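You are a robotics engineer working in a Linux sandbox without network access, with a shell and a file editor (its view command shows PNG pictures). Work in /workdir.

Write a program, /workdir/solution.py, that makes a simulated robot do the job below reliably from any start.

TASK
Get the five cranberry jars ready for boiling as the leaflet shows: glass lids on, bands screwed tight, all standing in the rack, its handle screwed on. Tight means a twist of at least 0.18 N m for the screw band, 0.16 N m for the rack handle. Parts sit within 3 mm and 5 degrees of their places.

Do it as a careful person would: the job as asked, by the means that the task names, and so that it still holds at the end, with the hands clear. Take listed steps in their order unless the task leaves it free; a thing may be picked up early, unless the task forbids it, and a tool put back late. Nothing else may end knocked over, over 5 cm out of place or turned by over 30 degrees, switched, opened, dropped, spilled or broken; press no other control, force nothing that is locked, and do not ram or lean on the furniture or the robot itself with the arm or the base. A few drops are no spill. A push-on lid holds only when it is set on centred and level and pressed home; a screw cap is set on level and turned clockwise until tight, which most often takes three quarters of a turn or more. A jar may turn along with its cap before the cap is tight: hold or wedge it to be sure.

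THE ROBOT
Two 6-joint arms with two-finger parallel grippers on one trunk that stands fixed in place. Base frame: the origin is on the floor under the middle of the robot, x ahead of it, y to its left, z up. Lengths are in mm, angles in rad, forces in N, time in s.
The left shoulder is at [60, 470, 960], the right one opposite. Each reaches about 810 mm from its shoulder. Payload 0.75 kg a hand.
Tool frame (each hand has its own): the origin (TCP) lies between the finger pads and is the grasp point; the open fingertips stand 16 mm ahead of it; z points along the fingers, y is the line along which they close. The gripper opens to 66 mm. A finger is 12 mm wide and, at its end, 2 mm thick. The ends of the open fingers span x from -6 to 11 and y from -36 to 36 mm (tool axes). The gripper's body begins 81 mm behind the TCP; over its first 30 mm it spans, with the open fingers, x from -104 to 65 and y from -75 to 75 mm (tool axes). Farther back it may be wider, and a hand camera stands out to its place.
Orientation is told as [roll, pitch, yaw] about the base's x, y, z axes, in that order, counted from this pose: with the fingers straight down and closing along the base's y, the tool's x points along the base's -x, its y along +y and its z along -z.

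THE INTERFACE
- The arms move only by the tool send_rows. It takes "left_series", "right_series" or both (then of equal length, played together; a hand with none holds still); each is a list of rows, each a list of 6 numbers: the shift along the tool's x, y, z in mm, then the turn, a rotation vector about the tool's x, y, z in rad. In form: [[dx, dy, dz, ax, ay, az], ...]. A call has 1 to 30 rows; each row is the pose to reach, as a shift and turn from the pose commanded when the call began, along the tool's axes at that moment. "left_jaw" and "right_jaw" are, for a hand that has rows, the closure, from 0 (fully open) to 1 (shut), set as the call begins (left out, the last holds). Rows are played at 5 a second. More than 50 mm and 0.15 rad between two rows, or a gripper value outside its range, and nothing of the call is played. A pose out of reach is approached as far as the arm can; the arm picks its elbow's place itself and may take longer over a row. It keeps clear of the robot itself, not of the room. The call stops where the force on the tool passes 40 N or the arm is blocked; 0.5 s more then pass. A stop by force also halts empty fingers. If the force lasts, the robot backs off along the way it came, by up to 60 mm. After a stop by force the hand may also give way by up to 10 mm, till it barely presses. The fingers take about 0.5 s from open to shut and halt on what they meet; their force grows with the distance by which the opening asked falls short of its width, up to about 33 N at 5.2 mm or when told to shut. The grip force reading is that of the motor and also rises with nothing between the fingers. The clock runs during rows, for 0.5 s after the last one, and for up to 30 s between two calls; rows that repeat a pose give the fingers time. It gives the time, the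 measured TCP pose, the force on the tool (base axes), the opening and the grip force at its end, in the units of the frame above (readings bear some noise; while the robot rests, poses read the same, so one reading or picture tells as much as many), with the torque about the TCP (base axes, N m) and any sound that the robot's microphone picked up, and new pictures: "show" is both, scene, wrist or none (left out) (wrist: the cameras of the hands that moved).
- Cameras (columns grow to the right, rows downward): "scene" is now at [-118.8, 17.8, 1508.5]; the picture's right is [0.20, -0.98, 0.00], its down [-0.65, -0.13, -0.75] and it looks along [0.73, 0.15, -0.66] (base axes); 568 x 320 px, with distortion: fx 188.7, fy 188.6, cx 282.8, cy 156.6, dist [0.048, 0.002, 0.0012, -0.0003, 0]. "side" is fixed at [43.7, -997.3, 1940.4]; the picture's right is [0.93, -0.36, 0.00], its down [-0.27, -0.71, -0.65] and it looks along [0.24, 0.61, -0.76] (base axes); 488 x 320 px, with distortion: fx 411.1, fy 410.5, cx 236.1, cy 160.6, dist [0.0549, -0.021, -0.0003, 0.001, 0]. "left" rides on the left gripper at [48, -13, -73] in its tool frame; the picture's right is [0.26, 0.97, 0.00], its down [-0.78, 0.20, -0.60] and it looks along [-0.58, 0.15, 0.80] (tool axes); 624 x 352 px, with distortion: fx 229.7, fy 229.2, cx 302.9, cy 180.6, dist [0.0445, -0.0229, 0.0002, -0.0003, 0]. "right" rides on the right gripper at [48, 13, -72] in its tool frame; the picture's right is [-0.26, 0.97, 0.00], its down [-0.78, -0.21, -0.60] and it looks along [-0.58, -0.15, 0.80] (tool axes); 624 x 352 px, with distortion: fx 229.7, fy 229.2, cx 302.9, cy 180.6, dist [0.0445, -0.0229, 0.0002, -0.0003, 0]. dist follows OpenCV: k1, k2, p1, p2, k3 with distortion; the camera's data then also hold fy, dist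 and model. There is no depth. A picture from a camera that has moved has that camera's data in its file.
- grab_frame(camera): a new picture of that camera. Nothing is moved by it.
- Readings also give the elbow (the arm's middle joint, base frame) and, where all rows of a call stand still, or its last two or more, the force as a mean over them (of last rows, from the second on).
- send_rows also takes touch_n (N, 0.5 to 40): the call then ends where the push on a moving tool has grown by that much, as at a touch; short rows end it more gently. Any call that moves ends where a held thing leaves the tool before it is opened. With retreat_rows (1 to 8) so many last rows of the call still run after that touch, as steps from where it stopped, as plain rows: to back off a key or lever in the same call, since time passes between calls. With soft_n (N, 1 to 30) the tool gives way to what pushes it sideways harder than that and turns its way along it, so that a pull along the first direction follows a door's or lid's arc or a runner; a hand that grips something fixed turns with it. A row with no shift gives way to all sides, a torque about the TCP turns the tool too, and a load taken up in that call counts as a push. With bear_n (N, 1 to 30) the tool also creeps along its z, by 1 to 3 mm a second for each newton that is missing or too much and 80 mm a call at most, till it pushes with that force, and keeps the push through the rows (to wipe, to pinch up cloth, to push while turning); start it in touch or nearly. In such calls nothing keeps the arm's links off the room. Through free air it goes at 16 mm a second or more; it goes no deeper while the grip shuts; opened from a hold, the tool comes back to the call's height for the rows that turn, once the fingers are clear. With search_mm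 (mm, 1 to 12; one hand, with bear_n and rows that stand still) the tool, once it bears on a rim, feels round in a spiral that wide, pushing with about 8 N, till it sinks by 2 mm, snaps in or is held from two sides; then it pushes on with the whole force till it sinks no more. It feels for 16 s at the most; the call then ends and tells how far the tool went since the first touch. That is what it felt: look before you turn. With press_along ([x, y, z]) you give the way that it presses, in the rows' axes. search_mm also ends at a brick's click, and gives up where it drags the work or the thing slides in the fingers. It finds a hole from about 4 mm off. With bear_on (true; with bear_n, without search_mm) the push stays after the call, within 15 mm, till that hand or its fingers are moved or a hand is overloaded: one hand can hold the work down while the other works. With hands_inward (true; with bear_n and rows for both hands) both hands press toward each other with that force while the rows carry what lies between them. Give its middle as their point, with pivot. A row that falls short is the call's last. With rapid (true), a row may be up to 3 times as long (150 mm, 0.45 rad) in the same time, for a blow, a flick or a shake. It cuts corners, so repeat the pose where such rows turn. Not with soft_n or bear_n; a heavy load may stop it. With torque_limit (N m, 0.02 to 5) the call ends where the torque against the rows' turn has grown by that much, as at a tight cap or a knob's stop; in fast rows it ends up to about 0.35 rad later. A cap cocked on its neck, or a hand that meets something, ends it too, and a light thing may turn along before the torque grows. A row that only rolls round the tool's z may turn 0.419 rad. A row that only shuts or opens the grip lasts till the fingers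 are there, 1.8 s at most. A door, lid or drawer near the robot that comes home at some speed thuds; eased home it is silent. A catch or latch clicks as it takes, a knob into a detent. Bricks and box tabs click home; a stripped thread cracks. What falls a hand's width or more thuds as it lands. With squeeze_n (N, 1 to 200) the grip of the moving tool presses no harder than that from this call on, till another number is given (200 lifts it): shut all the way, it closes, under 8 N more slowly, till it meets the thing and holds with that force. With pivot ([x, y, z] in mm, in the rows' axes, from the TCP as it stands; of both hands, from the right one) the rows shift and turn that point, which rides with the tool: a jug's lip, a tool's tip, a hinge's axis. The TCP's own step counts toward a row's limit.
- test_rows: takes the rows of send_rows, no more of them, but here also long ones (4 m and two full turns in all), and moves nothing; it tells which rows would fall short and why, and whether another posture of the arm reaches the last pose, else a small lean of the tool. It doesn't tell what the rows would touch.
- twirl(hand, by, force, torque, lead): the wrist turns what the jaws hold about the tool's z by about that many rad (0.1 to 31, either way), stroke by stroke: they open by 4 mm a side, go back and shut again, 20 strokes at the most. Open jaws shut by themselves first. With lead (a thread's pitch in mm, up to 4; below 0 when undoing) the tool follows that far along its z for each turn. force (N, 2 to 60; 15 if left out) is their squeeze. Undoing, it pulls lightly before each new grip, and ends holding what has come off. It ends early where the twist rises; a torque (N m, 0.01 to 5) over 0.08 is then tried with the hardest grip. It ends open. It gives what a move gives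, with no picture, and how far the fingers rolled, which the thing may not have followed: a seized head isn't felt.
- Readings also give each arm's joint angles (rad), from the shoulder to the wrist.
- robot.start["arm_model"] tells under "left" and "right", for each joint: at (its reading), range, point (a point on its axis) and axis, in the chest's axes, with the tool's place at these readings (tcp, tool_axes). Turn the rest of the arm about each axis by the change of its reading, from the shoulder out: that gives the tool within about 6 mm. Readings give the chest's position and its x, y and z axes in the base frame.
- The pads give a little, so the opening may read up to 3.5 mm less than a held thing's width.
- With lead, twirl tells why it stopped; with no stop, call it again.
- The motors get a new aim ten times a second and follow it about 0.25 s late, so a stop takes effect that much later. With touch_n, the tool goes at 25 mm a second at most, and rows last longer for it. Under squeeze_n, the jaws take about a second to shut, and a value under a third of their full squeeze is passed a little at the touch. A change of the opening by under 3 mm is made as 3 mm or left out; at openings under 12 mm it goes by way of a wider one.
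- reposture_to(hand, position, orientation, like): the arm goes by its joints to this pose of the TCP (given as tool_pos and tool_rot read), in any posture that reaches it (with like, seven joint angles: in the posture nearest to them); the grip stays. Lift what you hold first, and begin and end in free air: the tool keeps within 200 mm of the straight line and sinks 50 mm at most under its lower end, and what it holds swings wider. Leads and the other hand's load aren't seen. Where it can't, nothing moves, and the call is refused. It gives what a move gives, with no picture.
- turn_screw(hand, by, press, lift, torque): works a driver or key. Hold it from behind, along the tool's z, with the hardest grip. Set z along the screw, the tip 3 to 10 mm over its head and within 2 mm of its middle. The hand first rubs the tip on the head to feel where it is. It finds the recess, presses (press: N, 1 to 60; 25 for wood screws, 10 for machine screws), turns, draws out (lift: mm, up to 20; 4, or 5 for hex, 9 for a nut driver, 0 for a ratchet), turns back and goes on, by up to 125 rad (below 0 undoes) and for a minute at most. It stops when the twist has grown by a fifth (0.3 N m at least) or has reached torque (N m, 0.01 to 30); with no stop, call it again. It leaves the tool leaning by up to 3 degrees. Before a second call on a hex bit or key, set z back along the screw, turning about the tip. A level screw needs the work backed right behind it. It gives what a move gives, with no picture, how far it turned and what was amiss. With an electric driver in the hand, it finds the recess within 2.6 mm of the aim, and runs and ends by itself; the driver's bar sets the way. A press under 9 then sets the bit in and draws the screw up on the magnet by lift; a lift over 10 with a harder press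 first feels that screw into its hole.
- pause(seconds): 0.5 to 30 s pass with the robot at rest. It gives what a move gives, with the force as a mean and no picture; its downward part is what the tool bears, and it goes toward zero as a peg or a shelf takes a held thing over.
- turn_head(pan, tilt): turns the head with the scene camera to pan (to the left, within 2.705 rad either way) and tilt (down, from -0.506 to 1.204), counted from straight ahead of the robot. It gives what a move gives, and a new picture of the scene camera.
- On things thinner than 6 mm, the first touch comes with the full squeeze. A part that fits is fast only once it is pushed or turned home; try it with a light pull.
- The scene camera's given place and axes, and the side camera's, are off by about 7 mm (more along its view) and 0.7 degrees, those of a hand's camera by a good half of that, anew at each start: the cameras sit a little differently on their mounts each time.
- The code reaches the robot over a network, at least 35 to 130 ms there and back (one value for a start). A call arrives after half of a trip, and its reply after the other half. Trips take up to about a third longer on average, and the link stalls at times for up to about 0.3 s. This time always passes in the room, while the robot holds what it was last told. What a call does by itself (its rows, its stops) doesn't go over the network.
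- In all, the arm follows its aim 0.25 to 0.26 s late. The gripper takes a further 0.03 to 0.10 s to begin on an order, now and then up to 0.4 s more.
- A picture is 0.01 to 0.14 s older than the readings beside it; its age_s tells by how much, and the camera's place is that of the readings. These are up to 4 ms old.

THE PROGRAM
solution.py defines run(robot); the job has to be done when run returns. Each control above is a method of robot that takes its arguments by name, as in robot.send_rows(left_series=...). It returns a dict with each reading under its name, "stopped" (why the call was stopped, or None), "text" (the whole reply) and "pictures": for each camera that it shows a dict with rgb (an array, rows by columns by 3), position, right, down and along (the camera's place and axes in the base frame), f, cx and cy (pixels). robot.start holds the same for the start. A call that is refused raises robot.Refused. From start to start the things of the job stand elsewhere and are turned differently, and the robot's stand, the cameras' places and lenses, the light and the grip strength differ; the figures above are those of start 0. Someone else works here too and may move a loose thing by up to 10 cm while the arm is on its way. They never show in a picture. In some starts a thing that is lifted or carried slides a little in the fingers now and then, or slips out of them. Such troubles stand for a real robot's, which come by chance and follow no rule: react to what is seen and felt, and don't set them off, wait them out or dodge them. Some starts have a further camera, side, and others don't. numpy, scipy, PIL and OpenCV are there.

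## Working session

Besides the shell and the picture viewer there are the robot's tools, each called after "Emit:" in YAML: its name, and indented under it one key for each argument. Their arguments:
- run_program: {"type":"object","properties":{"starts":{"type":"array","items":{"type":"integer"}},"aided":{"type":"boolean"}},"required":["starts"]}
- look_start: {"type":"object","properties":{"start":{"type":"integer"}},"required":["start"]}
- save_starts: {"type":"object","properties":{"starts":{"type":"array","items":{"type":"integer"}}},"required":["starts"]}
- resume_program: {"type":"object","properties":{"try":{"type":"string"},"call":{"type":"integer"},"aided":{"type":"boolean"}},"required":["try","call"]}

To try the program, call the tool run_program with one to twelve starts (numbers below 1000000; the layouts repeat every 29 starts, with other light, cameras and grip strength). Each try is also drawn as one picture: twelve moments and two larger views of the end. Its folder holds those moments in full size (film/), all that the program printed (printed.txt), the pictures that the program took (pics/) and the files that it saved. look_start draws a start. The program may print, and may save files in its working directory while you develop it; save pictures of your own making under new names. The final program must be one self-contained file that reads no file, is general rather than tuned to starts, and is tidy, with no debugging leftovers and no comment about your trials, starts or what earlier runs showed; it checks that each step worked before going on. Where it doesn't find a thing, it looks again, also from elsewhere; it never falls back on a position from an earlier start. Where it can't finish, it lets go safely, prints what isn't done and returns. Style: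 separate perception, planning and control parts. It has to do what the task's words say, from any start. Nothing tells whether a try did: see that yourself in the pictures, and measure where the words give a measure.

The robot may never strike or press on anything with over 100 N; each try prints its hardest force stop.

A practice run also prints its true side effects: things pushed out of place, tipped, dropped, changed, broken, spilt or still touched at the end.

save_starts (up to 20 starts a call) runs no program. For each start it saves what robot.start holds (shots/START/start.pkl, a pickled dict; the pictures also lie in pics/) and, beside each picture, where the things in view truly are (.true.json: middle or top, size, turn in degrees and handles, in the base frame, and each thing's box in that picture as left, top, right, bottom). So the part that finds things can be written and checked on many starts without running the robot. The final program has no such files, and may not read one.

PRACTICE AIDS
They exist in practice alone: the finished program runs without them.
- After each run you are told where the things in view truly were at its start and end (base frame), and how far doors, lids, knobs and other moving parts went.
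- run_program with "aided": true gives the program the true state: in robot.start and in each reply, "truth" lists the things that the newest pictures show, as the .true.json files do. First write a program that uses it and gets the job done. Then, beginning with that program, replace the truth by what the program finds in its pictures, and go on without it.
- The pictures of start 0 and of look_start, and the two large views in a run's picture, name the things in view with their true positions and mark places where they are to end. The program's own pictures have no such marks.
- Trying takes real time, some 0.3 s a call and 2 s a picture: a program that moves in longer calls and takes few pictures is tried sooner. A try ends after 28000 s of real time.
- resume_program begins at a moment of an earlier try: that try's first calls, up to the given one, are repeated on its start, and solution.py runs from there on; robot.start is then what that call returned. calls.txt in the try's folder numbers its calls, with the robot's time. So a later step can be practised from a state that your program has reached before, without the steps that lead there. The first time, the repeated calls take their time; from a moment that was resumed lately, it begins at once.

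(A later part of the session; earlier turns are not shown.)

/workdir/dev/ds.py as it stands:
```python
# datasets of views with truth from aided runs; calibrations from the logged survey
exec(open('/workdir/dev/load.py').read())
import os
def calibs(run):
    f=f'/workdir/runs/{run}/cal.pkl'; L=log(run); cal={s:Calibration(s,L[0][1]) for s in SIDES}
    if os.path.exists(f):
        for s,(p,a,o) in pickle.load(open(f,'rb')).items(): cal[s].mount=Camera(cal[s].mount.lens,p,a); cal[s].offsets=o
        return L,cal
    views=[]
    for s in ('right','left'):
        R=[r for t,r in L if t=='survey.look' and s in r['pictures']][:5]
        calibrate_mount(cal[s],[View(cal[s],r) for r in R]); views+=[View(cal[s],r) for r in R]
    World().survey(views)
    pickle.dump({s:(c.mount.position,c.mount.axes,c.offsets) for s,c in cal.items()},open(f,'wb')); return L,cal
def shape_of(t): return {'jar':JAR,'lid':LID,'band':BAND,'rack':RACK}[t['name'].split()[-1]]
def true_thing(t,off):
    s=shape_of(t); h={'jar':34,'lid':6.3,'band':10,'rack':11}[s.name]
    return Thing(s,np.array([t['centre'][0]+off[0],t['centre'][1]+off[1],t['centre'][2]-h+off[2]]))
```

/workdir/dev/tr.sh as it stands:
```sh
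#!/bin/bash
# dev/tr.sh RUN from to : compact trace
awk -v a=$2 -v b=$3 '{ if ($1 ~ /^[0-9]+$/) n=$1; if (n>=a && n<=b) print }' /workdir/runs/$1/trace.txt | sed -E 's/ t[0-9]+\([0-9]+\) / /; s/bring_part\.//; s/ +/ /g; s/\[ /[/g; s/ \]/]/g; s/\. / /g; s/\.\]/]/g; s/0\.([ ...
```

```bash
cd /workdir; cat src/d_find.py; sh dev/tr.sh 029_start112 335 365
```

```text
# ======================================================================================
# Perception: finding things, and the errors of the joints
# ======================================================================================

CELL = 2.0  # size of a cell in the maps of the workspace
JOINT_ERROR = np.array([0.015, 0.01, 0.012, 0.035, 0.02, 0.04])  # typical lasting errors of the readings
JOINT_SCATTER = np.array([0.001, 0.001, 0.001, 0.002, 0.002, 0.002])  # and what differs from pose to pose
MAP_SIZE = tuple(((WORKSPACE[1] - WORKSPACE[0]) / CELL).astype(int))


def vote_map(camera, edges, shape, height, blur=3.0):
    """For each cell, about the share of a shape's circles that shows with its foot there."""
    rays, onward, weights = edges
    votes, length = np.zeros(np.prod(MAP_SIZE)), 0.0
    for radius, z, part in shape.rings:
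        points = camera.hit(rays, height + z)
        steps = camera.hit(onward, height + z) - points
        worth = weights * np.minimum(np.linalg.norm(steps, axis=1), 5.0)
        across = np.cross(unit(steps), UP)
        for outward in (across, -across):
            centres = points - radius * outward
            near = ((camera.position - centres) * outward).sum(1) > 0
            cells = np.round((centres[:, :2] - WORKSPACE[0]) / CELL).astype(int)
            valid = ((cells >= 0) & (cells < MAP_SIZE)).all(1) & ((part == "all") | (near != (part == "far")))
            votes += np.bincount(np.ravel_multi_index(cells[valid].T, MAP_SIZE), worth[valid], len(votes))
        length += np.pi * radius * (2 if part == "all" else 1)
    return ndimage.gaussian_filter(votes.reshape(MAP_SIZE), blur / CELL) * 2 * np.pi * (blur / CELL) ** 2 / length


def peaks(scores, least, most):
    """The cells that score best within their surroundings, best first."""
    cells = np.argwhere((scores == ndimage.maximum_filter(scores, 15)) & (scores > least))
    return cells[np.argsort(-scores[tuple(cells.T)])[:most]]


def cell_point(cell, height):
    return np.r_[WORKSPACE[0] + CELL * cell, height]


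def surface_colours(view, thing, rings, blocks=()):
    """The colours that a view shows along circles on a thing (given like a shape's rings)."""
    camera = view.camera
    points = outline(Thing(Shape("probe", 0, 0, rings, ()), thing.foot, thing.axis), camera.position, 2.5)[0]
    return sample(view.colour, camera.project(points[view.shows(points, blocks)]))


def disc(height, radii=(5.0, 10.0, 15.0)):
    return [(radius, height, "all") for radius in radii]


def share_of(test, colours):
    return test(*colours.T).sum() / (len(colours) + 3)


def cranberry(red, green, blue):
    return (red - green > 0.25 * (red + green + 10)) & (blue > 0.8 * green)


def golden(red, green, blue):
    return (green - blue > 0.33 * (green + 10)) & (red > 0.95 * green) & (red < 1.55 * green)


def pale(*channels):
    return (np.min(channels, axis=0) > 70) & (np.ptp(channels, axis=0) < 0.33 * np.max(channels, axis=0))


def black(*channels):
    brightest = np.max(channels, axis=0)
    return np.clip((130 - brightest) / 70, 0, 1) * np.clip(2.5 - 7 * np.ptp(channels, axis=0) / (brightest + 25), 0, 1)


def steely(*channels):
    brightest = np.max(channels, axis=0)
    return np.clip(brightest / 130, 0, 1) * np.clip(1.6 - 7 * np.ptp(channels, axis=0) / (brightest + 25), 0, 1)


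def looks_right(view, thing):
    """Whether outline and colours suit a thing that is expected there. Level faces may show only glare."""
    if thing is None:
        return False
    shape = thing.shape
    if shape is JAR:
        rings = disc(54.0, (8.0, 16.0)) + [(27.0, 17.0, "facing"), (27.0, 38.0, "facing")]
        return thing.match > 0.36 and share_of(cranberry, surface_colours(view, thing, rings)) > 0.1
    if shape is BAND:
        rings = disc(shape.height, (23.0,)) + [(28.2, 7.0, "facing"), (28.2, 14.0, "facing")]
        return thing.match > 0.5 and share_of(golden, surface_colours(view, thing, rings)) > 0.15
    if shape is LID:
        middle, rim = (surface_colours(view, thing, rings) for rings in (disc(shape.height), disc(shape.height, (21.0,))))
        on_jar = thing.foot[2] > TRAY + JAR.height / 2  # glass on glass gives only a faint edge
        return thing.match > (0.25 if on_jar else 0.36) and share_of(pale, middle) > 0.6 and share_of(golden, rim) < 0.2
    return thing.match > 0.35


def unmistakable(view, thing):
    """The stricter test for a thing that turns up in a search."""
    if not looks_right(view, thing):
        return False
    if thing.shape is LID:
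        greys = surface_colours(view, thing, disc(LID.height, (5.0, 10.0, 15.0, 20.0))).mean(1)
        return thing.match > 0.62 and np.percentile(np.abs(greys / np.median(greys) - 1), 80) < 0.07
    return thing.shape is JAR or thing.match > 0.66


def detect(view, shapes, looseness=1.0):
    """All things of these shapes that one view shows standing on the table or the trays."""
    camera, edges, found = view.camera, view.edge_rays(), []
    for shape in shapes:
        for cell in peaks(vote_map(camera, edges, shape, TRAY), 0.17 if shape is JAR else 0.3, 12):
            fit = track([view], Thing(shape, cell_point(cell, TRAY)), spread([3, 3, 6 * looseness], 0.025 * looseness),
                        blurs=(2,), least=0.5)
            if unmistakable(view, fit):
                found.append(fit)
    found.sort(key=lambda thing: -thing.match)
    return [thing for i, thing in enumerate(found) if all(gap(thing.foot, other.foot) > 30 for other in found[:i])]


def find_rack(view, stages, looseness=1.0):
    """The rack, where a rim shows together with what its five wells hold; else None."""
    camera, edges = view.camera, view.edge_rays()
    votes = {stage: np.minimum(vote_map(camera, edges, STAGES[stage][0], TABLE + STAGES[stage][1], 4.0), 0.5)
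             for stage in set(stages)}
    racks = [Thing(RACK, np.zeros(3), yaw=yaw, stages=stages)
             for yaw in np.arange(0, np.pi * (2 if len(votes) > 1 else 0.4), 0.07)]
    scores = np.array([sum(np.roll(votes[stage], -np.round(rack.part(well).foot[:2] / CELL).astype(int), (0, 1))
                           for well, stage in enumerate(stages)) for rack in racks])
    fits = [track([view], replace(racks[scores[:, cell[0], cell[1]].argmax()], foot=cell_point(cell, TABLE)),
                  spread([4, 4, 8 * looseness], 0.03 * looseness, 0.05), least=0.5)
            for cell in peaks(scores.max(0) + vote_map(camera, edges, RACK, TABLE, 5.0), 0.6, 2)]
    return max((fit for fit in fits if looks_right(view, fit)), key=lambda fit: fit.match, default=None)


def black_spots(views, height, blocks):
    """Places at a height that the views show black from near by."""
    cells = np.indices(MAP_SIZE)[:, ::2, ::2]
    points = np.c_[WORKSPACE[0] + CELL * cells.reshape(2, -1).T, np.full(cells[0].size, height)]
    total, count = np.zeros(len(points)), np.full(len(points), 0.7)
    for view in views:
        seen = view.shows(points, blocks) & view.near(points)
        total[seen] += black(*sample(view.colour, view.camera.project(points[seen])).T)
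        count += seen
    scores = ndimage.gaussian_filter((total / count).reshape(cells[0].shape), 3.5 / CELL)
    return [cell_point(2 * cell, height) for cell in peaks(scores, 0.15, 7)]


def rod_scores(views, knobs, axes, blocks):
    """For each pose of the handle, how far the pictures' edges run along its rod."""
    rods = knobs[..., None, :] - np.linspace(18, 104, 16)[:, None] * axes[..., None, :]
    total, count = np.zeros(knobs.shape[:-1]), 6.0
    for view in views:
        pixels = view.camera.project(rods)
        normals = unit(pixels[..., -1:, ::-1] - pixels[..., :1, ::-1]) * [1, -1]
        seen = view.shows(rods.reshape(-1, 3), blocks).reshape(rods.shape[:-1])
        total, count = total + (view.agreement(pixels, normals, 2) * seen).sum(-1), count + seen.sum(-1)
    return total / count


def fit_handle(views, guess, modes, blocks=(), expected=True):
    """The handle as the views show it near a guess; None if they do not. As its edges are faint, its colours count too."""
    views, best = [view for view in views if view.near(guess.at(KNOB))], replace(guess, match=0.0)
    for _ in range(3):
        fit = track(views, best, modes, blocks=blocks, least=0.4)
        if fit is None or fit.match < max(best.match, 0.22):
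            break
        best = fit
    if best.match == 0:
        return None
    for test, radius, heights in ((steely, 2.0, range(4, 92, 5)), (black, 10.0, (106, 112, 118))):
        rings = [(radius, height, "all") for height in heights]
        best.match += 0.2 * share_of(test, np.vstack([surface_colours(view, best, rings, blocks) for view in views]))
    return best if best.match > (0.47 if expected else 0.62) else None


def find_handle(views, others, expected):
    """The handle, standing on its peg or lying: a black knob from which a rod leads to a socket."""
    guesses = [] if expected is None else [expected]
    guesses += [Thing(HANDLE, spot - KNOB * UP) for spot in black_spots(views, TRAY + KNOB, others)]
    axes = np.array([[unit(heading(angle) + 0.06 * UP)] * 7 for angle in np.arange(0, 2 * np.pi, 0.05)])
    aside = np.cross(axes, UP) * np.linspace(-10, 10, 7)[:, None]
    for spot in black_spots(views, TRAY + HANDLE.radius, others):
        scores = rod_scores([view for view in views if view.near(spot)], spot + aside, axes, others)
        guesses += [Thing(HANDLE, spot + aside[i, j] - KNOB * axes[i, j], axes[i, j]) for i, j in peaks(scores, 0.1, 3)]
    fits = [fit_handle(views, guess, spread([4, 4, 2], 0.03, 0.03), others, guess is expected) for guess in guesses]
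    return max((fit for fit in fits if fit is not None), key=lambda fit: fit.match, default=None)


Fix = namedtuple("Fix", "view shape height local")  # a thing's top: its true height, and where a camera saw it


def fixes_of(view, thing):
    camera = view.camera
    parts, floor = ([thing.part(well) for well in range(5)], TABLE) if thing.shape is RACK else ([thing], TRAY)
    return [Fix(view, part.shape, floor + part.shape.height, (part.at(part.shape.height) - camera.position) @ camera.axes)
            for part in parts]


def calibrate_joints(calibrations, fixes):
    """Find the joints' errors for which all views agree on where things are, and on their heights.

    Gives the number of pairs of sightings that then agree.
    """
    views = list(dict.fromkeys(fix.view for fix in fixes))
    owner = np.array([views.index(fix.view) for fix in fixes])
    kinds = np.array([fix.shape.name for fix in fixes])
    first, second = np.nonzero((kinds[:, None] == kinds) & (owner[:, None] < owner))
    spreads = np.r_[JOINT_ERROR, JOINT_ERROR, np.tile(JOINT_SCATTER, len(views))]
    errors = np.zeros((2 + len(views), 6))  # of both arms, then what each single view adds
    for width in np.repeat((22, 14, 8, 5, 3), 3):
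        points, slopes, depths = [], np.zeros((len(fixes), 3, *errors.shape)), []
        for i, fix in enumerate(fixes):
            calibration, own = fix.view.calibration, 2 + owner[i]
            arm, joints = SIDES.index(calibration.side), fix.view.joints + errors[own]
            camera = calibration.camera(joints)
            ray = camera.axes @ fix.local
            point = camera.hit(ray, fix.height)
            motion = jacobian(calibration.side, joints + calibration.offsets, point)
            motion[:2] -= np.outer(ray[:2] / ray[2], motion[2])
            slopes[i, :, arm] = slopes[i, :, own] = motion
            points.append([point[0], point[1], camera.position[2] + ray[2] - fix.height])
            depths.append([-ray[2], np.linalg.norm(ray)])
        points, slopes, (drop, distance) = np.array(points), slopes.reshape(len(fixes), 3, -1), np.array(depths).T
        noise = 0.3 + 0.0015 * distance ** 2 / drop
        apart, variance = (points[first] - points[second])[:, :2], noise[first] ** 2 + noise[second] ** 2
        alike = np.exp(-(apart ** 2).sum(1) / (2 * (width ** 2 + 2 * variance)))
        company = np.bincount(np.r_[first, second], np.r_[alike, alike], len(fixes))
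        weights = np.r_[np.repeat(2 * alike / (variance + 0.1 * width ** 2) / (1 + company[first]), 2),
                        1 / ((0.025 * drop) ** 2 + points[:, 2] ** 2)]
        rows = np.vstack([(slopes[first] - slopes[second])[:, :2].reshape(-1, errors.size), slopes[:, 2]])
        pull = rows.T * weights
        errors -= np.linalg.solve(pull @ rows + np.diag(spreads ** -2.0),
                                  pull @ np.r_[apart.ravel(), points[:, 2]] + errors.ravel() / spreads ** 2).reshape(-1, 6)
        for calibration, offsets in zip(calibrations, errors):
            calibration.offsets = offsets.copy()
    return int((alike > 0.5).sum())
335 r tighten_band.screw_tight.wrench.press [256.9 -47.1 816.1] z(.003 .000) F [1 2 18] Tz .04 w 54.2 
336 r tighten_band.screw_tight.wrench.roll [256.1 -47.2 815.8] z(.002 -.003) F [-0 1 0] Tz -.05 w 54.2 STOP stopped in row 3 (right hand): the torque grew by the amount asked; the commanded 
337 r tighten_band.screw_tight.wrench.press [256.3 -47.3 815.9] z(.003 -.001) F [1 0 17] Tz -.07 w 54.2 
338 r tighten_band.screw_tight.wrench.roll [256.2 -47.3 815.8] z(.004 -.001) F [1 0 17] Tz .36 w 54.2 
339 r tighten_band.screw_tight.wrench.relax [256.7 -47.4 816.6] z(.002 -.002) F [-2 -2 -4] Tz .03 w 54.2 
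 wrench True
340 r tighten_band.let_go.grip [256.9 -47.2 817.2] z(.004 -.003) F [1 2 0] Tz -.02 w 65.9 
341 r tighten_band.let_go [258.1 -45.4 869.8] z(.012 .011) F [1 -0 -3] Tz -.04 w 65.9 PIC 
 part 3 band [258.7 -42.2 807.8] ax(-.009 -.008) m.77 rel [1.6 0.5 2.2] 
STEP 341 tighten_band 4
342 r tighten_band.look [322.2 -52.8 869.7] z(.007 .008) F [-4 -5 -0] Tz -.08 w 65.9 
343 r tighten_band.look [340.8 -57.4 864.4] z(-.003 .002) F [-1 -1 1] Tz -.05 w 65.9 PIC 
 part 4 None rel None 
344 r tighten_band.look_for_rack.look [314.7 -27.3 932.3] z(.004 .005) F [-3 -6 -1] Tz .07 w 65.9 
345 r tighten_band.look_for_rack.look [300.2 -10.4 958.9] z(-.008 -.002) F [-4 -6 -2] Tz .04 w 65.9 PIC 
 rack True rack [308.3 5.5 746.9] ax(-.000 -.005) m.69 yaw8.3 
346 r tighten_band.look [329.5 -45.2 896.5] z(.006 -.001) F [2 5 -0] Tz -.06 w 65.9 
347 r tighten_band.look [339 -57.8 867.4] z(-.002 .004) F [0 0 1] Tz -.08 w 65.9 PIC 
 part 4 None rel None 
348 r tighten_band.look_for_rack.look [314 -26.8 933.7] z(-.000 .004) F [-4 -5 -1] Tz .07 w 65.9 
349 r tighten_band.look_for_rack.look [300.5 -11.8 959.5] z(-.002 -.002) F [-3 -6 -2] Tz .08 w 65.9 PIC 
 rack True rack [308.6 5.6 747] ax(-.001 -.005) m.66 yaw8.3 
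350 r tighten_band.look [329.8 -45.7 896.2] z(.002 .001) F [2 6 -0] Tz -.05 w 65.9 
351 r tighten_band.look [339 -59.1 863.7] z(.001 -.002) F [0 3 1] Tz -0.1 w 65.9 PIC 
 part 4 None rel None 
352 r tighten_band.look_for_rack.look [313.9 -27.6 932.8] z(-.000 .004) F [-3 -6 -0] Tz .07 w 65.9 
353 r tighten_band.look_for_rack.look [301.4 -11.4 960.2] z(.002 -.003) F [-3 -7 -2] Tz .07 w 65.9 PIC 
 rack True rack [308.6 5.9 747.1] ax(-.002 -.005) m.67 yaw8.4 
354 r tighten_band.look [329.8 -43.9 898.7] z(.003 .003) F [2 2 -1] Tz -.05 w 65.9 
355 r tighten_band.look [338.5 -59.3 862.5] z(-.002 -.004) F [1 2 1] Tz -.06 w 65.9 PIC 
 part 4 None rel None 
356 r tighten_band.look_for_rack.look [314.7 -27.1 931.8] z(-.004 .000) F [-2 -5 -1] Tz .05 w 65.9 
357 r tighten_band.look_for_rack.look [302.5 -9 958.8] z(.005 .003) F [2 4 2] Tz .07 w 65.9 PIC 
 rack True rack [308.5 5.9 746.7] ax(-.001 -.007) m.68 yaw8.3 
!! Once more, as the band is not seen on its jar
358 r tighten_band.look [328.7 -45.9 896.6] z(.002 .001) F [2 5 -1] Tz -.03 w 65.9 
359 r tighten_band.look [338.6 -58.6 864.3] z(.001 .001) F [0 2 2] Tz -.06 w 65.9 PIC 
 part 4 None rel None 
360 r tighten_band.look_for_rack.look [314.7 -27.9 931.5] z(-.005 -.004) F [-3 -7 -1] Tz .01 w 65.9 
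361 r tighten_band.look_for_rack.look [299.6 -10.8 960.1] z(.001 -.001) F [-3 -6 -1] Tz .05 w 65.9 PIC 
 rack True rack [308.3 5.8 746.9] ax(-.001 -.005) m.68 yaw8.3 
362 r tighten_band.look [328.8 -44.2 895.1] z(.005 .003) F [2 6 -1] Tz -.06 w 65.9 
363 r tighten_band.look [340.2 -59.1 866.1] z(-.003 .001) F [-0 1 1] Tz -.08 w 65.9 PIC 
 part 4 None rel None 
364 r tighten_band.look_for_rack.look [313.9 -27 931.9] z(-.001 .000) F [-4 -6 -1] Tz .02 w 65.9 
365 r tighten_band.look_for_rack.look [300.1 -11.5 960] z(-.001 -.004) F [-3 -8 -2] Tz .07 w 65.9 PIC 
 rack True rack [308.5 5.8 746.7] ax(-.001 -.006) m.66 yaw8.3 
```

```bash
cd /workdir; cat src/b_model.py src/g_arm.py
```

```text
# ======================================================================================
# Model: the robot and the things
# ======================================================================================

X, Y, UP = np.eye(3)
FLAT = np.array([1.0, 1.0, 0.0])
SIDES = ("left", "right")
OUTWARD = {"left": 1.0, "right": -1.0}  # sign of y on each arm's side
OTHER = {"left": "right", "right": "left"}
SHOULDER = {side: np.array([60.0, 470.0 * OUTWARD[side], 960.0]) for side in SIDES}
UPPER_ARM = np.array([60.0, 0.0, 300.0])
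FOREARM, HAND = 300.0, 200.0
FINGERTIP = np.array([3.8, 0.0, 15.2])  # midway between the fingertips, in the tool frame

TABLE, TRAY = 745.0, 751.0  # heights of the table top and of the trays' floors
WORKSPACE = (np.array([175.0, -480.0]), np.array([680.0, 640.0]))

# A round thing: its size, the circles that show as edges (radius, height over the foot, which
# part of the circle shows) and the walls that show as silhouettes (radius, from, to).
Shape = namedtuple("Shape", "name radius height rings walls")
JAR = Shape("jar", 27.0, 68.0,
            ((24.4, 68.0, "far"), (21.3, 68.0, "near"), (24.4, 54.2, "all"), (27.0, 45.5, "facing"),
             (26.3, 2.0, "facing")),
            ((27.0, 4.0, 45.0),))
LID = Shape("lid", 24.7, 12.8, ((24.5, 12.8, "all"),), ())
BAND = Shape("band", 28.3, 19.5, ((28.3, 19.5, "all"), (18.5, 19.4, "all"), (28.1, 0.0, "facing")),
             ((28.2, 2.0, 18.0),))
WELL = Shape("well", 30.3, 21.0, ((30.3, 20.7, "all"), (28.0, 4.5, "far"), (30.0, 3.5, "facing")), ())
RACK = Shape("rack", 104.0, 21.0, ((104.0, 3.5, "all"), (11.0, 3.5, "facing")), ())
HANDLE = Shape("handle", 16.6, 124.0,
               ((8.1, 0.0, "bottom"), (7.8, 17.0, "top"), (16.4, 103.5, "bottom"), (15.9, 123.0, "top")),
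               ((8.1, 1.0, 16.0), (3.2, 22.0, 96.0), (16.6, 105.0, 120.5)))
KNOB = 112.0  # from the mouth of the handle's socket to the middle of its knob
WELL_CIRCLE = 71.5  # distance of the wells from the rack's stud

# What is uppermost in a well at each stage of the work, and its foot's height over the rack's.
EMPTY, FILLED, COVERED, BANDED, TIGHT = range(5)
STAGES = ((WELL, 0.0), (JAR, 4.0), (LID, 66.0), (BAND, 66.0), (BAND, 61.0))


@dataclass(eq=False)
class Thing:
    """A thing as it was last seen. The handle's foot is the mouth of its socket."""
    shape: Shape
    foot: np.ndarray
    axis: np.ndarray = field(default_factory=UP.copy)
    yaw: float = 0.0
    stages: tuple = (EMPTY,) * 5  # of the rack's wells
    match: float = 0.0  # the share of its outline that the pictures confirmed

    def at(self, height):
        return self.foot + height * self.axis

    def part(self, well, stage=None):
        """Of the rack: the uppermost part in a well, now or at a given stage."""
        shape, height = STAGES[self.stages[well] if stage is None else stage]
        out = heading(self.yaw + 0.4 * np.pi * well)
        return Thing(shape, self.at(height) + WELL_CIRCLE * (out - self.axis * (out @ self.axis)), self.axis)

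    def jars(self, but=None):
        """Of the rack: the jars that stand in it."""
        return [self.part(well, FILLED) for well in range(5) if self.stages[well] != EMPTY and well != but]

    def in_frame(self, position, axes):
        return replace(self, foot=(self.foot - position) @ axes, axis=self.axis @ axes)

    def from_frame(self, position, axes):
        return replace(self, foot=position + axes @ self.foot, axis=axes @ self.axis)


def unit(vector):
    return vector / (np.linalg.norm(vector, axis=-1, keepdims=True) + 1e-12)


def turn(rotation_vector):
    return Rotation.from_rotvec(rotation_vector).as_matrix()


def turn_of(matrix):
    return Rotation.from_matrix(matrix).as_rotvec()


def heading(angle):
    return np.array([np.cos(angle), np.sin(angle), 0.0])


def bearing(vector):
    return float(np.arctan2(vector[1], vector[0]))


def gap(a, b):
    """Distance between two points, seen from above."""
    return float(np.hypot(a[0] - b[0], a[1] - b[1]))


def wrap(angle, period=2 * np.pi):
    return (angle + period / 2) % period - period / 2


def fingers_down(yaw, lean=0.0, toward=0.0):
    """Tool axes for fingers that point down, leaning by `lean` to the compass angle `toward`."""
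    return turn(-lean * heading(toward + np.pi / 2)) @ turn(yaw * UP) @ np.diag([-1.0, 1.0, -1.0])


def chain(side, joints):
    """TCP, tool axes, and a point on each joint's axis with its direction."""
    spin = -OUTWARD[side]
    local = np.array([spin * UP, Y, Y, spin * UP, Y, spin * UP])
    frames = [np.eye(3)]
    for step in turn(local * np.asarray(joints)[:, None]):
        frames.append(frames[-1] @ step)
    elbow = SHOULDER[side] + frames[2] @ UPPER_ARM
    wrist = elbow + FOREARM * frames[3][:, 2]
    points = np.array([SHOULDER[side], SHOULDER[side], elbow, wrist, wrist, wrist])
    axes = np.array([frame @ axis for frame, axis in zip(frames, local)])
    return wrist + HAND * frames[6][:, 2], frames[6], points, axes


def forward(side, joints):
    return chain(side, joints)[:2]


def jacobian(side, joints, point):
    """How a point that rides with the tool moves with each joint (3 x 6)."""
    _, _, points, axes = chain(side, joints)
    return np.cross(axes, point - points).T


def inverse(side, position, axes):
    """Joint angles for a tool pose; the arm is stretched toward a pose that is out of reach."""
    spin, upper = -OUTWARD[side], np.linalg.norm(UPPER_ARM)
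    wrist = position - HAND * axes[:, 2] - SHOULDER[side]
    span = min(np.linalg.norm(wrist), upper + FOREARM - 0.5)
    crank = np.arctan2(UPPER_ARM[0], UPPER_ARM[2])
    lift = (np.arctan2(np.hypot(wrist[0], wrist[1]), wrist[2]) - crank
            - np.arccos((upper ** 2 + span ** 2 - FOREARM ** 2) / (2 * upper * span)))
    elbow = np.pi + crank - np.arccos((upper ** 2 + FOREARM ** 2 - span ** 2) / (2 * upper * FOREARM))
    rest = (turn(bearing(wrist) * UP) @ turn((lift + elbow) * Y)).T @ axes
    return np.array([spin * bearing(wrist), lift, elbow, spin * np.arctan2(rest[1, 2], rest[0, 2]),
                     np.arccos(np.clip(rest[2, 2], -1, 1)), spin * np.arctan2(rest[2, 1], -rest[2, 0])])


def read_pose(reply, side):
    axes = Rotation.from_euler("xyz", reply[side + "_tool_rot"]).as_matrix() @ fingers_down(0.0)
    return np.array(reply[side + "_tool_pos"], float), axes


def read_joints(reply, side):
    """The motors' angles, taken from the tool's pose where they agree, as that has more digits."""
    coarse = np.delete(np.array(reply[side + "_joint angles"], float), 2)
    fine = coarse + wrap(inverse(side, *read_pose(reply, side)) - coarse)
    return fine if np.abs(fine - coarse).max() < 0.01 else coarse




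# ======================================================================================
# Control: one arm
# ======================================================================================

STIFFNESS = np.array([43.0, 265.0, 227.0, 10.0, 37.0, 10.0])  # of the joints, N m per rad
ROLL = np.eye(6)[5]
STIFF = 0.15  # N m beyond the wrist's friction at which a thread counts as run down
TIGHTENING = 0.33  # N m to be read, of which some 0.06 is the wrist's friction; the job asks for 0.18 at most


class Setback(Exception):
    """A step did not work, but may when it is begun anew."""


class Impasse(Exception):
    """The job cannot be finished."""


def sag(joints):
    """How far each joint rests from its command under the arm's weight."""
    return np.array([0.0, 0.0105 + 0.024 * np.sin(joints[1]), 0.008, 0.0, 0.001, 0.0])


def friction(joints):
    """How far friction holds each joint back behind a moving command."""
    return np.array([0.0025, 0.58 * sag(joints)[1], 0.007, 0.0012, 0.001, 0.0045])


def rows_of(side, commands, pace):
    """Joint commands as rows of the tool, counted from the first. A step too long for one row is divided."""
    position, axes = forward(side, commands[0])

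    def row(command):
        there, turned = forward(side, command)
        return np.r_[(there - position) @ axes, turn_of(axes.T @ turned)].round(6)

    rows = []
    for before, command in zip(commands, commands[1:]):
        shift, swing = np.linalg.norm((row(command) - row(before)).reshape(2, 3), axis=1)
        length = max(shift / 46, 0 if np.allclose(command[:5], before[:5]) else swing / 0.14)
        rows += [row(step).tolist() for step in np.linspace(before, command, int(length / pace) + 2)[1:]]
    return rows


class Arm:
    """Moves one arm by its true joint angles, making up for their errors, sag and friction."""

    def __init__(self, robot, state, side):
        self.robot, self.state, self.side = robot, state, side
        self.calibration = Calibration(side, robot.start)
        self.clockwise = -OUTWARD[side]  # the sign of the last joint's clockwise roll
        self.lag = sag(self.readings)  # readings less commands
        self.held, self.held_width = None, 0.0  # what the hand carries, in the tool frame

    @property
    def readings(self):
        return read_joints(self.state, self.side)

    @property
    def joints(self):
        return self.readings + self.calibration.offsets

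    @property
    def pose(self):
        return forward(self.side, self.joints)

    @property
    def width(self):
        return self.state[self.side + "_grip_width"]

    @property
    def push(self):
        return self.state[self.side + "_wrist_force"][2]

    @property
    def twist(self):
        return self.state[self.side + "_wrist_torque"][2]

    def point(self, local):
        position, axes = self.pose
        return position + axes @ local

    def holds(self, grip):
        return abs(self.width - grip.width) < 3.5

    def send(self, commands, opening=None, **options):
        """Play joint commands as rows of the tool. Tells why the call was stopped, if it was."""
        options[self.side + "_series"] = rows_of(self.side, [self.readings - self.lag, *commands], 3 if "rapid" in options else 1)
        if opening is not None:
            options[self.side + "_jaw"] = 1 - opening / OPEN
        try:
            self.state.update(self.robot.send_rows(**options))
        except self.robot.Refused as reason:
            raise Setback(f"a move was refused ({reason})") from None
        stopped = self.state["stopped"]
        self.lag = 0.3 * sag(self.readings) if stopped else self.readings - commands[-1]
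        if self.held is not None and self.width < 0.6 * self.held_width:
            name, self.held = self.held.shape.name, None
            raise Setback(f"the {name} slipped out of the fingers")
        return stopped

    def follow(self, path, touching=False, **options):
        """Take the joints through a path, with commands that lead each joint by its friction.

        Unless the hand may end up `touching` something, the lag is learnt anew from where it ends.
        """
        while len(path) > 24:
            stopped, path = self.follow(path[:20], touching, opening=options.get("opening")), path[20:]
            if stopped:
                return stopped
        start = aim = self.readings
        slack, way, commands = self.slack(), np.zeros(6), []
        for goal in np.array(path) - self.calibration.offsets:
            moving = np.abs(goal - aim) > 0.0012
            way, aim = np.where(moving, np.sign(goal - aim), way), np.where(moving, goal, aim)
            slack = slack + moving * 0.8 * (-way * friction(goal) - slack)
            commands.append(aim - sag(goal) - slack)
        stopped = self.send(commands, **options)
        if not stopped and not touching:
            end = self.readings
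            slack = np.where((np.abs(end - start) > 0.002) & (way != 0), -way * friction(end), self.slack())
            self.lag += 0.65 * (sag(end) + slack - self.lag)
        return stopped

    def slack(self):
        """The part of each joint's lag that friction holds."""
        limit = friction(self.readings)
        return np.clip(self.lag - sag(self.readings), -limit, limit)

    def move(self, position, axes, step=12.0, swing=0.1, **options):
        return self.follow(joint_line(self.side, self.joints, position, axes, step, swing), **options)

    def shift(self, way, step=12.0):
        position, axes = self.pose
        return self.move(position + way, axes, step)

    def view_after(self, path, **options):
        """Follow a path, and take a picture with the hand's camera at its end."""
        if self.follow(path + path[-1:], show="wrist", **options):
            raise Setback("the arm was stopped on its way")
        return View(self.calibration, self.state, self.held)

    def steer(self, local, target, free):
        """Joint angles that put a point of the hand on a target by moving only the `free` joints."""
        joints = self.joints
        for _ in range(3):
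            position, axes = forward(self.side, joints)
            point = position + axes @ local
            joints[free] += np.linalg.solve(jacobian(self.side, joints, point)[:len(free), free], (target - point)[:len(free)])
        return joints

    def trim(self, local, target):
        """Bring a point of the hand over a target with the wrist alone, which has little friction."""
        if gap(self.point(local), target) > 1.5:
            self.follow([self.steer(local, target, [3, 4])] * 2)

    def lower(self, local, target):
        """Bring a point of the hand over a target and down to it, with no heavy joint but the shoulder's lift.

        Gives the height that is left.
        """
        height = self.point(local)[2] - target[2]
        path = [self.steer(local, target, [3, 4])] * 2
        path += [self.steer(local, target + left * UP, [1, 3, 4]) for left in np.arange(0, height, 4.0)[::-1]]
        self.follow(path + path[-1:], touching=True)
        return self.point(local)[2] - target[2]

    def hoist(self, local, height, touching=False):
        """Raise a point of the hand to a height, with no heavy joint but the shoulder's lift."""
        start = self.point(local)
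        heights = np.linspace(start[2], height, 4)[1:]
        self.follow([self.steer(local, start * FLAT + z * UP, [1, 3, 4]) for z in heights], touching)

    def nudge(self, change, rows, **options):
        """Change the joints' commands by that much, wherever the joints then get to."""
        return self.send(self.readings - self.lag + np.linspace(0 * change, change, rows + 1)[1:], **options)

    def flick(self, way):
        """Jerk the hand along a way and ease it back, three times."""
        position, axes = self.pose
        change = joint_line(self.side, self.joints, position + way, axes, 50.0)[-1] - self.joints
        self.send(self.readings - self.lag + np.outer((1, 1, 0.6, 0.2, 0, 0) * 3, change), rapid=True)

    def grip(self, opening):
        if opening > 0:
            self.held = None
        self.nudge(np.zeros(6), 2 if opening > 0 else 3, opening=opening)

    def press(self, force):
        """Push down until about that force is read, or the hand gives way. The joints' play swallows part of a first push."""
        lowest = self.pose[0][2] - 4
        for _ in range(2):
            if abs(force - self.push) > 3.5 and self.pose[0][2] > lowest:
                torques = jacobian(self.side, self.joints, self.pose[0]).T @ ((self.push - force) * UP) / 1000
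                self.nudge(torques / STIFFNESS, 2)

    def relax(self):
        """Take the load off the joints, so that the hand stays where it is when it lets go."""
        self.nudge((self.lag - sag(self.readings)) * (1 - ROLL), 2)

    def roll(self, angle, step, **options):
        """Roll the hand clockwise about its axis. Tells whether the torque stopped it."""
        stopped = self.nudge(self.clockwise * angle * ROLL, int(abs(angle) / step) + 1, **options)
        return bool(stopped) and "torque" in stopped

    def roll_left(self):
        return ROLL_LIMIT - self.clockwise * self.readings[5]

    def wind_back(self):
        for share in (0.5, 1.0):
            self.roll(share * (self.roll_left() - 2 * ROLL_LIMIT + 0.05), 0.4)

    def stroke(self, force):
        """Press and turn clockwise as far as the wrist goes, or till the fingers slide. Tells whether it got stiff."""
        lowest, stiff = self.pose[0][2] - 7, False
        while self.roll_left() > 0.7 and self.pose[0][2] > lowest and not stiff:
            self.press(force)
            stiff = self.roll(min(self.roll_left() - 0.5, 2.75), 0.26, torque_limit=STIFF) or self.twist > STIFF + 0.04
        self.relax()
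        return stiff

    def wrench(self, force):
        """Press and twist bit by bit, as a stop in full turn swings back. Tells whether the full torque was met."""
        self.press(force)
        if self.roll(0.7, 0.05, torque_limit=STIFF):
            self.press(force)
        for _ in range(8):
            if self.twist < TIGHTENING:
                self.roll((TIGHTENING + 0.07 - self.twist) / STIFFNESS[5], 0.02)
        tight = self.twist >= TIGHTENING
        self.relax()
        return tight
```

```bash
cd /workdir; cat dev/lp.py | head -50; cat dev/sv.py; python3 dev/lp.py 029_start112 343 345 -c 2 -s 1.5
```

```text
"""lp.py run out [idx...] : montage of logged pictures"""
import sys,pickle,cv2,numpy as np,argparse
a=argparse.ArgumentParser(); a.add_argument('run'); a.add_argument('idx',nargs='*'); a.add_argument('-c',type=int,default=3); a.add_argument('-s',type=float,default=.75); a.add_argument('-o',default='view/a.png'); a.add_argument('--crop',type=int,nargs=4); a.add_argument('-l',action='store_true'); a=a.parse_args()
L=pickle.load(open(f'runs/{a.run}/log.pkl','rb')); P=[(i,e[0],c,p) for i,e in enumerate(L) for c,p in (e[-1].get('pictures') or {}).items()]
if a.l or not a.idx: print(' '.join(f'{i}{c[0]}:{t}' for i,t,c,p in P)); sys.exit()
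ims=[]
for i,t,c,p in P:
    if str(i)+c[0] in a.idx or (str(i) in a.idx and c in('left','right')):
        im=p['rgb'][...,::-1]
        if c in('left','right'): im=im[::-1,::-1]
        im=cv2.resize(im,(624,352))
        if a.crop: im=im[a.crop[1]:a.crop[3],a.crop[0]:a.crop[2]]
        im=cv2.resize(im,None,fx=a.s,fy=a.s,interpolation=cv2.INTER_AREA if a.s<1 else cv2.INTER_CUBIC); cv2.putText(im,f'{i}{c[0]} {t}',(5,18),0,.55,(0,255,255),1); ims.append(im)
while len(ims)%a.c: ims.append(ims[0]*0)
cv2.imwrite(a.o,np.vstack([np.hstack(ims[i:i+a.c]) for i in range(0,len(ims),a.c)]))
"""helpers: states of a run"""
exec(open('/workdir/dev/ds.py').read())
SH={s.name:s for s in (JAR,LID,BAND,RACK,HANDLE)}
def _thing(p): return None if p is None else Thing(SH[p[0]],np.array(p[1]),np.array(p[2]),p[3],tuple(p[4]))
class Run:
    def __init__(s,run):
        s.name=run; s.L=log(run); s.S=pickle.load(open(f'/workdir/runs/{run}/states.pkl','rb')); last=s.S[max(s.S)]; s.cal={}
        for h,a in last['arms'].items():
            c=Calibration.__new__(Calibration); c.side,c.offsets,c.mount=h,np.array(a['o']),Camera(tuple(np.array(x) for x in a['lens']),np.array(a['p']),np.array(a['R'])); s.cal[h]=c
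    def view(s,i): r=s.L[i][1]; h=[k for k in r['pictures'] if k in SIDES][0]; return View(s.cal[h],r)
    def world(s,i):
        st=s.S[max(k for k in s.S if k<i)]; w=World(); w.loose,w.rack,w.handle=[_thing(t) for t in st['loose']],_thing(st['rack']),_thing(st['handle']); return w
def sheet(ims,c=2,out='/workdir/view/a.png'):
    while len(ims)%c: ims.append(ims[0]*0)
    cv2.imwrite(out,np.vstack([np.hstack(ims[i:i+c]) for i in range(0,len(ims),c)]))
```

```bash
cd /workdir; cat src/c_see.py
```

```text
# ======================================================================================
# Perception: pictures, edges and the fitting of outlines
# ======================================================================================

class Camera:
    """A pinhole camera with lens distortion. The columns of `axes` are right, down and along."""

    def __init__(self, lens, position, axes):
        self.matrix, self.distortion = self.lens = lens
        self.position, self.axes = position, axes

    def project(self, points):
        local = (points - self.position) @ self.axes
        x, y = np.moveaxis(local[..., :2] / np.maximum(local[..., 2:], 1e-3), -1, 0)
        k1, k2, p1, p2, k3 = self.distortion
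        r2 = np.minimum(x * x + y * y, 3.2)
        radial = 1 + r2 * (k1 + r2 * (k2 + r2 * k3))
        bent = np.stack([x * radial + 2 * p1 * x * y + p2 * (r2 + 2 * x * x),
                         y * radial + 2 * p2 * x * y + p1 * (r2 + 2 * y * y)], -1)
        return bent * np.diag(self.matrix)[:2] + self.matrix[:2, 2]

    def rays(self, pixels):
        flat = cv2.undistortPoints(np.reshape(pixels, (-1, 1, 2)).astype(float), *self.lens)
        return np.c_[flat.reshape(-1, 2), np.ones(len(flat))] @ self.axes.T

    def hit(self, rays, height):
        """Where rays meet a level plane."""
        return self.position + rays * ((height - self.position[2]) / np.minimum(rays[..., 2:], -1e-3))


class Calibration:
    """What is known of one arm: its camera's place on the hand and the errors of its joints."""

    def __init__(self, side, start):
        picture = start["pictures"][side]
        position, axes = read_pose(start, side)
        u, _, vt = np.linalg.svd(np.array([picture["right"], picture["down"], picture["along"]]).T)
        matrix = np.array([[picture["f"], 0, picture["cx"]],
                           [0, picture.get("fy", picture["f"]), picture["cy"]], [0, 0, 1.0]])
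        lens = matrix, np.array(picture.get("dist", np.zeros(5)), float)
        self.side = side
        self.mount = Camera(lens, axes.T @ (picture["position"] - position), axes.T @ u @ vt)
        self.offsets = np.zeros(6)

    def camera(self, joints):
        position, axes = forward(self.side, joints + self.offsets)
        return Camera(self.mount.lens, position + axes @ self.mount.position, axes @ self.mount.axes)


def sample(image, pixels):
    """Interpolated values of an image at any array of pixels."""
    flat = np.asarray(pixels, np.float32).reshape(-1, 2)
    padded = np.concatenate([flat, np.zeros((1024 - len(flat) % 1024, 2), np.float32)])
    values = cv2.remap(image, padded.reshape(-1, 1024, 2), None, cv2.INTER_LINEAR)
    return values.reshape(len(padded), -1)[:len(flat)].reshape(*pixels.shape[:-1], values[0, 0].size)


def finger_lines(opening):
    """The straight edges of both fingers that a hand camera sees: tip, inner and outer edge."""
    half = opening / 2
    lines = np.array([[[7.2, half, 15.2], [0.5, half, 15.2]],
                      [[-1.9, half, 12.7], [-23.5, half + 5.7, -50.0]],
                      [[9.12, half + 1.32, 13.2], [17.1, half + 17.0, -25.0]]])
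    return lines, lines * [1, -1, 1]


class View:
    """A hand camera's picture with its colour gradients and the arm's state when it was taken."""

    def __init__(self, calibration, reply, held=None):
        side = calibration.side
        self.calibration, self.held = calibration, held
        self.joints, self.opening = read_joints(reply, side), reply[side + "_grip_width"]
        self.colour = cv2.GaussianBlur(reply["pictures"][side]["rgb"].astype(np.float32), (0, 0), 0.8)
        noise = 2 * np.sqrt(cv2.GaussianBlur(self.colour.mean(2), (0, 0), 6) + 4)[..., None]
        self.gx = cv2.Sobel(self.colour, -1, 1, 0, scale=1 / 8) / noise
        self.gy = cv2.Sobel(self.colour, -1, 0, 1, scale=1 / 8) / noise
        xx, yy, xy = ((a * b).sum(2) for a, b in ((self.gx,) * 2, (self.gy,) * 2, (self.gx, self.gy)))
        self.strength = np.sqrt(xx + yy)
        self.grain = {0: np.dstack([xx - yy, 2 * xy]) / (xx + yy + 0.35 ** 2)[..., None]}
        self.free = self.unmasked()

    @property
    def camera(self):
        return self.calibration.camera(self.joints)

    @property
    def tool(self):
        return forward(self.calibration.side, self.joints + self.calibration.offsets)

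    def unmasked(self):
        """The pixels that the fingers leave free."""
        free = np.zeros(self.strength.shape, np.uint8)
        free[3:-3, 3:-3] = 1
        for _, inner, outer in finger_lines(self.opening):
            (a, b), (c, d) = (self.calibration.mount.project(line) for line in (inner, outer))
            b, d = a + 4 * (b - a), c + 6 * (d - c)
            finger = [np.array([c, a, b, [d[0], b[1]], d]).astype(np.int32)]
            cv2.fillPoly(free, finger, 0)
            cv2.polylines(free, finger, True, 0, 7)
        return free

    def near(self, points):
        """Which points are close enough to be made out well."""
        return np.linalg.norm(points - self.camera.position, axis=-1) < 440

    def in_picture(self, points, camera):
        """Which points are in the picture and not behind the fingers."""
        ahead = unit(points - camera.position) @ camera.axes[:, 2] > 0.5
        return ahead & (sample(self.free, camera.project(points))[:, 0] > 0)

    def shows(self, points, blocks=()):
        """Which points are in the picture, and hidden neither by the hand and its load nor by `blocks`."""
        camera = self.camera
        seen = self.in_picture(points, camera)
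        for thing in list(blocks) + ([] if self.held is None else [self.held.from_frame(*self.tool)]):
            seen[seen] = ~hidden_by(thing, points[seen], camera.position)
        return seen

    def agreement(self, pixels, normals, blur=0):
        """From -1 to 1: how far the picture has an edge with that normal at each pixel."""
        if blur not in self.grain:
            self.grain[blur] = cv2.GaussianBlur(self.grain[0], (0, 0), blur)
        grain, (nx, ny) = sample(self.grain[blur], pixels), np.moveaxis(normals, -1, 0)
        return grain[..., 0] * (nx * nx - ny * ny) + grain[..., 1] * 2 * nx * ny

    def nearest_edges(self, pixels, normals, reach):
        """For each pixel the way along its normal to the best edge nearby, and that edge's weight."""
        steps = np.arange(-reach - 0.5, reach + 0.6, 0.5)
        probes = pixels[:, None] + steps[:, None] * normals[:, None]
        gx, gy = sample(self.gx, probes), sample(self.gy, probes)
        nx, ny = normals.T[:, :, None, None]
        across = np.linalg.norm(gx * nx + gy * ny, axis=-1)
        along = np.linalg.norm(gx * ny - gy * nx, axis=-1)[:, 1:-1]
        before, here, after = across[:, :-2], across[:, 1:-1], across[:, 2:]
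        peaks = (here >= before) & (here > after) & (here > 1.5 * along)
        weights = peaks * here ** 2 / (here ** 2 + 0.3 ** 2)
        ways = steps[1:-1] + peaks * 0.25 * (before - after) / np.minimum(before - 2 * here + after, -1e-6)
        best = np.arange(len(pixels)), np.argmax(weights * np.sqrt(here) * np.exp(-(ways / reach) ** 2), 1)
        return ways[best], weights[best]

    def edge_rays(self):
        """Rays through the edge pixels, rays one pixel farther along each edge, and weights."""
        angle = 0.5 * np.arctan2(self.grain[0][..., 1], self.grain[0][..., 0])
        slopes = [(500 * np.minimum(self.strength, 30) * part(angle)).astype(np.int16) for part in (np.cos, np.sin)]
        rows, columns = np.nonzero(cv2.Canny(*slopes, 80, 120, L2gradient=True) * self.free)
        pixels, angle = np.c_[columns, rows].astype(float), angle[rows, columns]
        onward = pixels + np.c_[-np.sin(angle), np.cos(angle)]
        weights = np.linalg.norm(self.grain[0][rows, columns], axis=1)
        return self.camera.rays(pixels), self.camera.rays(onward), weights


def hidden_by(thing, points, eye):
    """Which points an upright thing hides from the eye."""
    sight = eye - points
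    low, high = (np.clip((thing.foot[2] + z - points[:, 2]) / sight[:, 2], 0, 1) for z in (0, thing.shape.height))
    closest = ((thing.foot - points) * sight) @ FLAT / (sight ** 2 @ FLAT + 1e-9)
    passing = (points + np.clip(closest, low, high)[:, None] * sight - thing.foot) * FLAT
    return (np.linalg.norm(passing, axis=1) < thing.shape.radius + 1.5) & (high > low)


def unhidden(piece, blocks, eye):
    points, directions = piece
    seen = ~np.any([hidden_by(thing, points, eye) for thing in blocks] + [np.zeros(len(points), bool)], axis=0)
    return points[seen], directions[seen]


def line_points(a, b, spacing):
    count = int(np.linalg.norm(b - a) / spacing) + 2
    return np.linspace(a, b, count), np.tile(unit(b - a), (count, 1))


def outline(thing, eye, spacing=3.5):
    """Points on the edges that a thing shows to the eye, and the edges' directions there."""
    offset = eye - thing.foot
    aside = offset - thing.axis * (offset @ thing.axis)
    front, distance = unit(aside), np.linalg.norm(aside) + 1e-9
    flank = np.cross(thing.axis, front)
    pieces = []
    for radius, height, part in thing.shape.rings:
        if part in ("top", "bottom"):
            part = "all" if (offset @ thing.axis > height) == (part == "top") else "facing"
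        angle = np.linspace(-np.pi, np.pi, int(2 * np.pi * radius / spacing), endpoint=False)[:, None]
        low, high = {"all": (-1, 1), "near": (0, 1), "far": (-1, 0), "facing": (radius / distance, 1)}[part]
        angle = angle[(np.cos(angle[:, 0]) >= low) & (np.cos(angle[:, 0]) <= high)]
        pieces.append((thing.at(height) + radius * (np.cos(angle) * front + np.sin(angle) * flank),
                       np.cos(angle) * flank - np.sin(angle) * front))
    for radius, low, high in thing.shape.walls:
        if distance > 1.3 * radius:
            slant = distance / np.linalg.norm(eye - thing.at(low))
            for angle in np.arccos(radius / distance) * np.array([-1, 1]):
                out = radius * (np.cos(angle) * front + np.sin(angle) * flank)
                pieces.append(line_points(thing.at(low) + out, thing.at(high) + out, spacing / slant))
    if thing.shape is RACK:
        pieces = [unhidden(piece, thing.jars(), eye) for piece in pieces]
        pieces += [unhidden(outline(thing.part(well), eye, spacing), thing.jars(but=well), eye) for well in range(5)]
    return tuple(np.vstack(part) for part in zip(*pieces))


class Sighting:
    """The edge points that one view should show, and how they move there with a rigid motion."""

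    def __init__(self, view, camera, points, directions, share=1.0):
        self.view, self.camera, self.points, self.share = view, camera, points, share
        tangents = unit(camera.project(points + 0.2 * directions) - camera.project(points))
        self.normals = np.c_[tangents[:, 1], -tangents[:, 0]]

    def pixels(self, motion, centre):
        return self.camera.project((self.points - centre) @ turn(motion[3:]).T + centre + motion[:3])

    def linearised(self, motion, centre, modes):
        pixels = self.pixels(motion, centre)
        return pixels, np.stack([self.pixels(motion + 0.01 * mode, centre) - pixels for mode in modes], -1) / 0.01


def search(sightings, centre, modes, blurs, tries):
    """The best weights of the modes for laying the outline on the edges, by random search."""
    random = np.random.default_rng(0)
    models = [sighting.linearised(np.zeros(6), centre, modes) for sighting in sightings]
    trials = random.normal(size=(tries, len(modes)))
    trials[0] = 0
    for blur in np.repeat(blurs, 2):
        scores = sum(sighting.view.agreement(pixels + np.moveaxis(slopes @ trials.T, -1, 0), sighting.normals, blur).sum(1)
                     for sighting, (pixels, slopes) in zip(sightings, models))
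        best = trials[np.argsort(-scores * np.exp(-0.01 * (trials ** 2).sum(1)))[:tries // 20]]
        a, b, c = best[random.integers(len(best), size=(3, tries))]
        trials = a + 0.6 * (b - c) * random.random((tries, 1)) + 0.03 * blur * random.normal(size=a.shape)
        trials[:len(best)] = best
    return trials[0]


def align(sightings, centre, modes, blurs=(), tries=300):
    """The motion (shift, and turn about the centre) that lays outlines on the pictures' edges.

    Each row of `modes` is one standard deviation of that motion. Also gives the share of the
    outline that then lies on an edge.
    """
    weights = search(sightings, centre, modes, blurs, tries) if len(blurs) else np.zeros(len(modes))
    for reach in (3, 2, 1.5):
        rows = []
        for sighting in sightings:
            pixels, slopes = sighting.linearised(weights @ modes, centre, modes)
            rows.append((np.einsum("pc,pck->pk", sighting.normals, slopes),
                         *sighting.view.nearest_edges(pixels, sighting.normals, reach)))
        slopes, ways, trust = (np.concatenate(part) for part in zip(*rows))
        step = np.zeros(len(modes))
        for scale in (reach, reach / 2, 0.8):
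            pull = slopes.T * trust / (1 + ((ways - slopes @ step) / scale) ** 2) ** 2 / 1.5 ** 2
            step = np.linalg.solve(pull @ slopes + np.eye(len(modes)), pull @ ways - weights)
        weights = weights + step
    return weights @ modes, float(np.mean(trust * (np.abs(ways - slopes @ step) < 0.8)))


def spread(shift, tilt=0.0, yaw=0.0):
    """Modes of motion along and about the frame's axes."""
    sizes = np.r_[shift, tilt, tilt, yaw]
    return np.diag(sizes)[sizes > 0]


def sightings_of(views, thing, blocks=(), in_hand=False):
    """What each view should show of a thing. With `in_hand` it is given in the tool frame."""
    sightings = []
    for view in views:
        camera = view.calibration.mount if in_hand else view.camera
        points, directions = outline(thing, camera.position)
        seen = view.in_picture(points, camera) if in_hand else view.shows(points, blocks)
        if seen.sum() > 5:
            sightings.append(Sighting(view, camera, points[seen], directions[seen], seen.mean()))
    return sightings


def track(views, thing, modes, blurs=(3, 1.5), blocks=(), in_hand=False, least=0.3):
    """The thing as the views show it, starting from where it is expected.

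    None if no view shows the share `least` of its outline.
    """
    for stage in (blurs, ()) if len(blurs) else ((),):
        sightings = sightings_of(views, thing, blocks, in_hand)
        if all(sighting.share < least for sighting in sightings):
            return None
        centre = thing.at(thing.shape.height)
        motion, match = align(sightings, centre, modes, stage)
        axis = turn(motion[3:]) @ thing.axis
        foot = centre + motion[:3] - thing.shape.height * axis
        thing = replace(thing, foot=foot, axis=axis, yaw=thing.yaw + motion[5], match=match)
        modes = modes * 0.7
    return thing


def calibrate_mount(calibration, views):
    """Find the camera's true place on the hand from the fingers' edges."""
    mount, sightings = calibration.mount, []
    for view in views:
        pieces = [line_points(*line, 1.2) for finger in finger_lines(view.opening) for line in finger]
        sightings.append(Sighting(view, mount, *(np.vstack(part) for part in zip(*pieces))))
    modes = spread([4.0, 4.0, 4.0], 0.004, 0.004)
    motion, match = align(sightings, mount.position, modes, (8, 5, 3, 2, 1), tries=2000)
    back = turn(motion[3:]).T
    calibration.mount = Camera(mount.lens, mount.position - back @ motion[:3], back @ mount.axes)
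    return match
```

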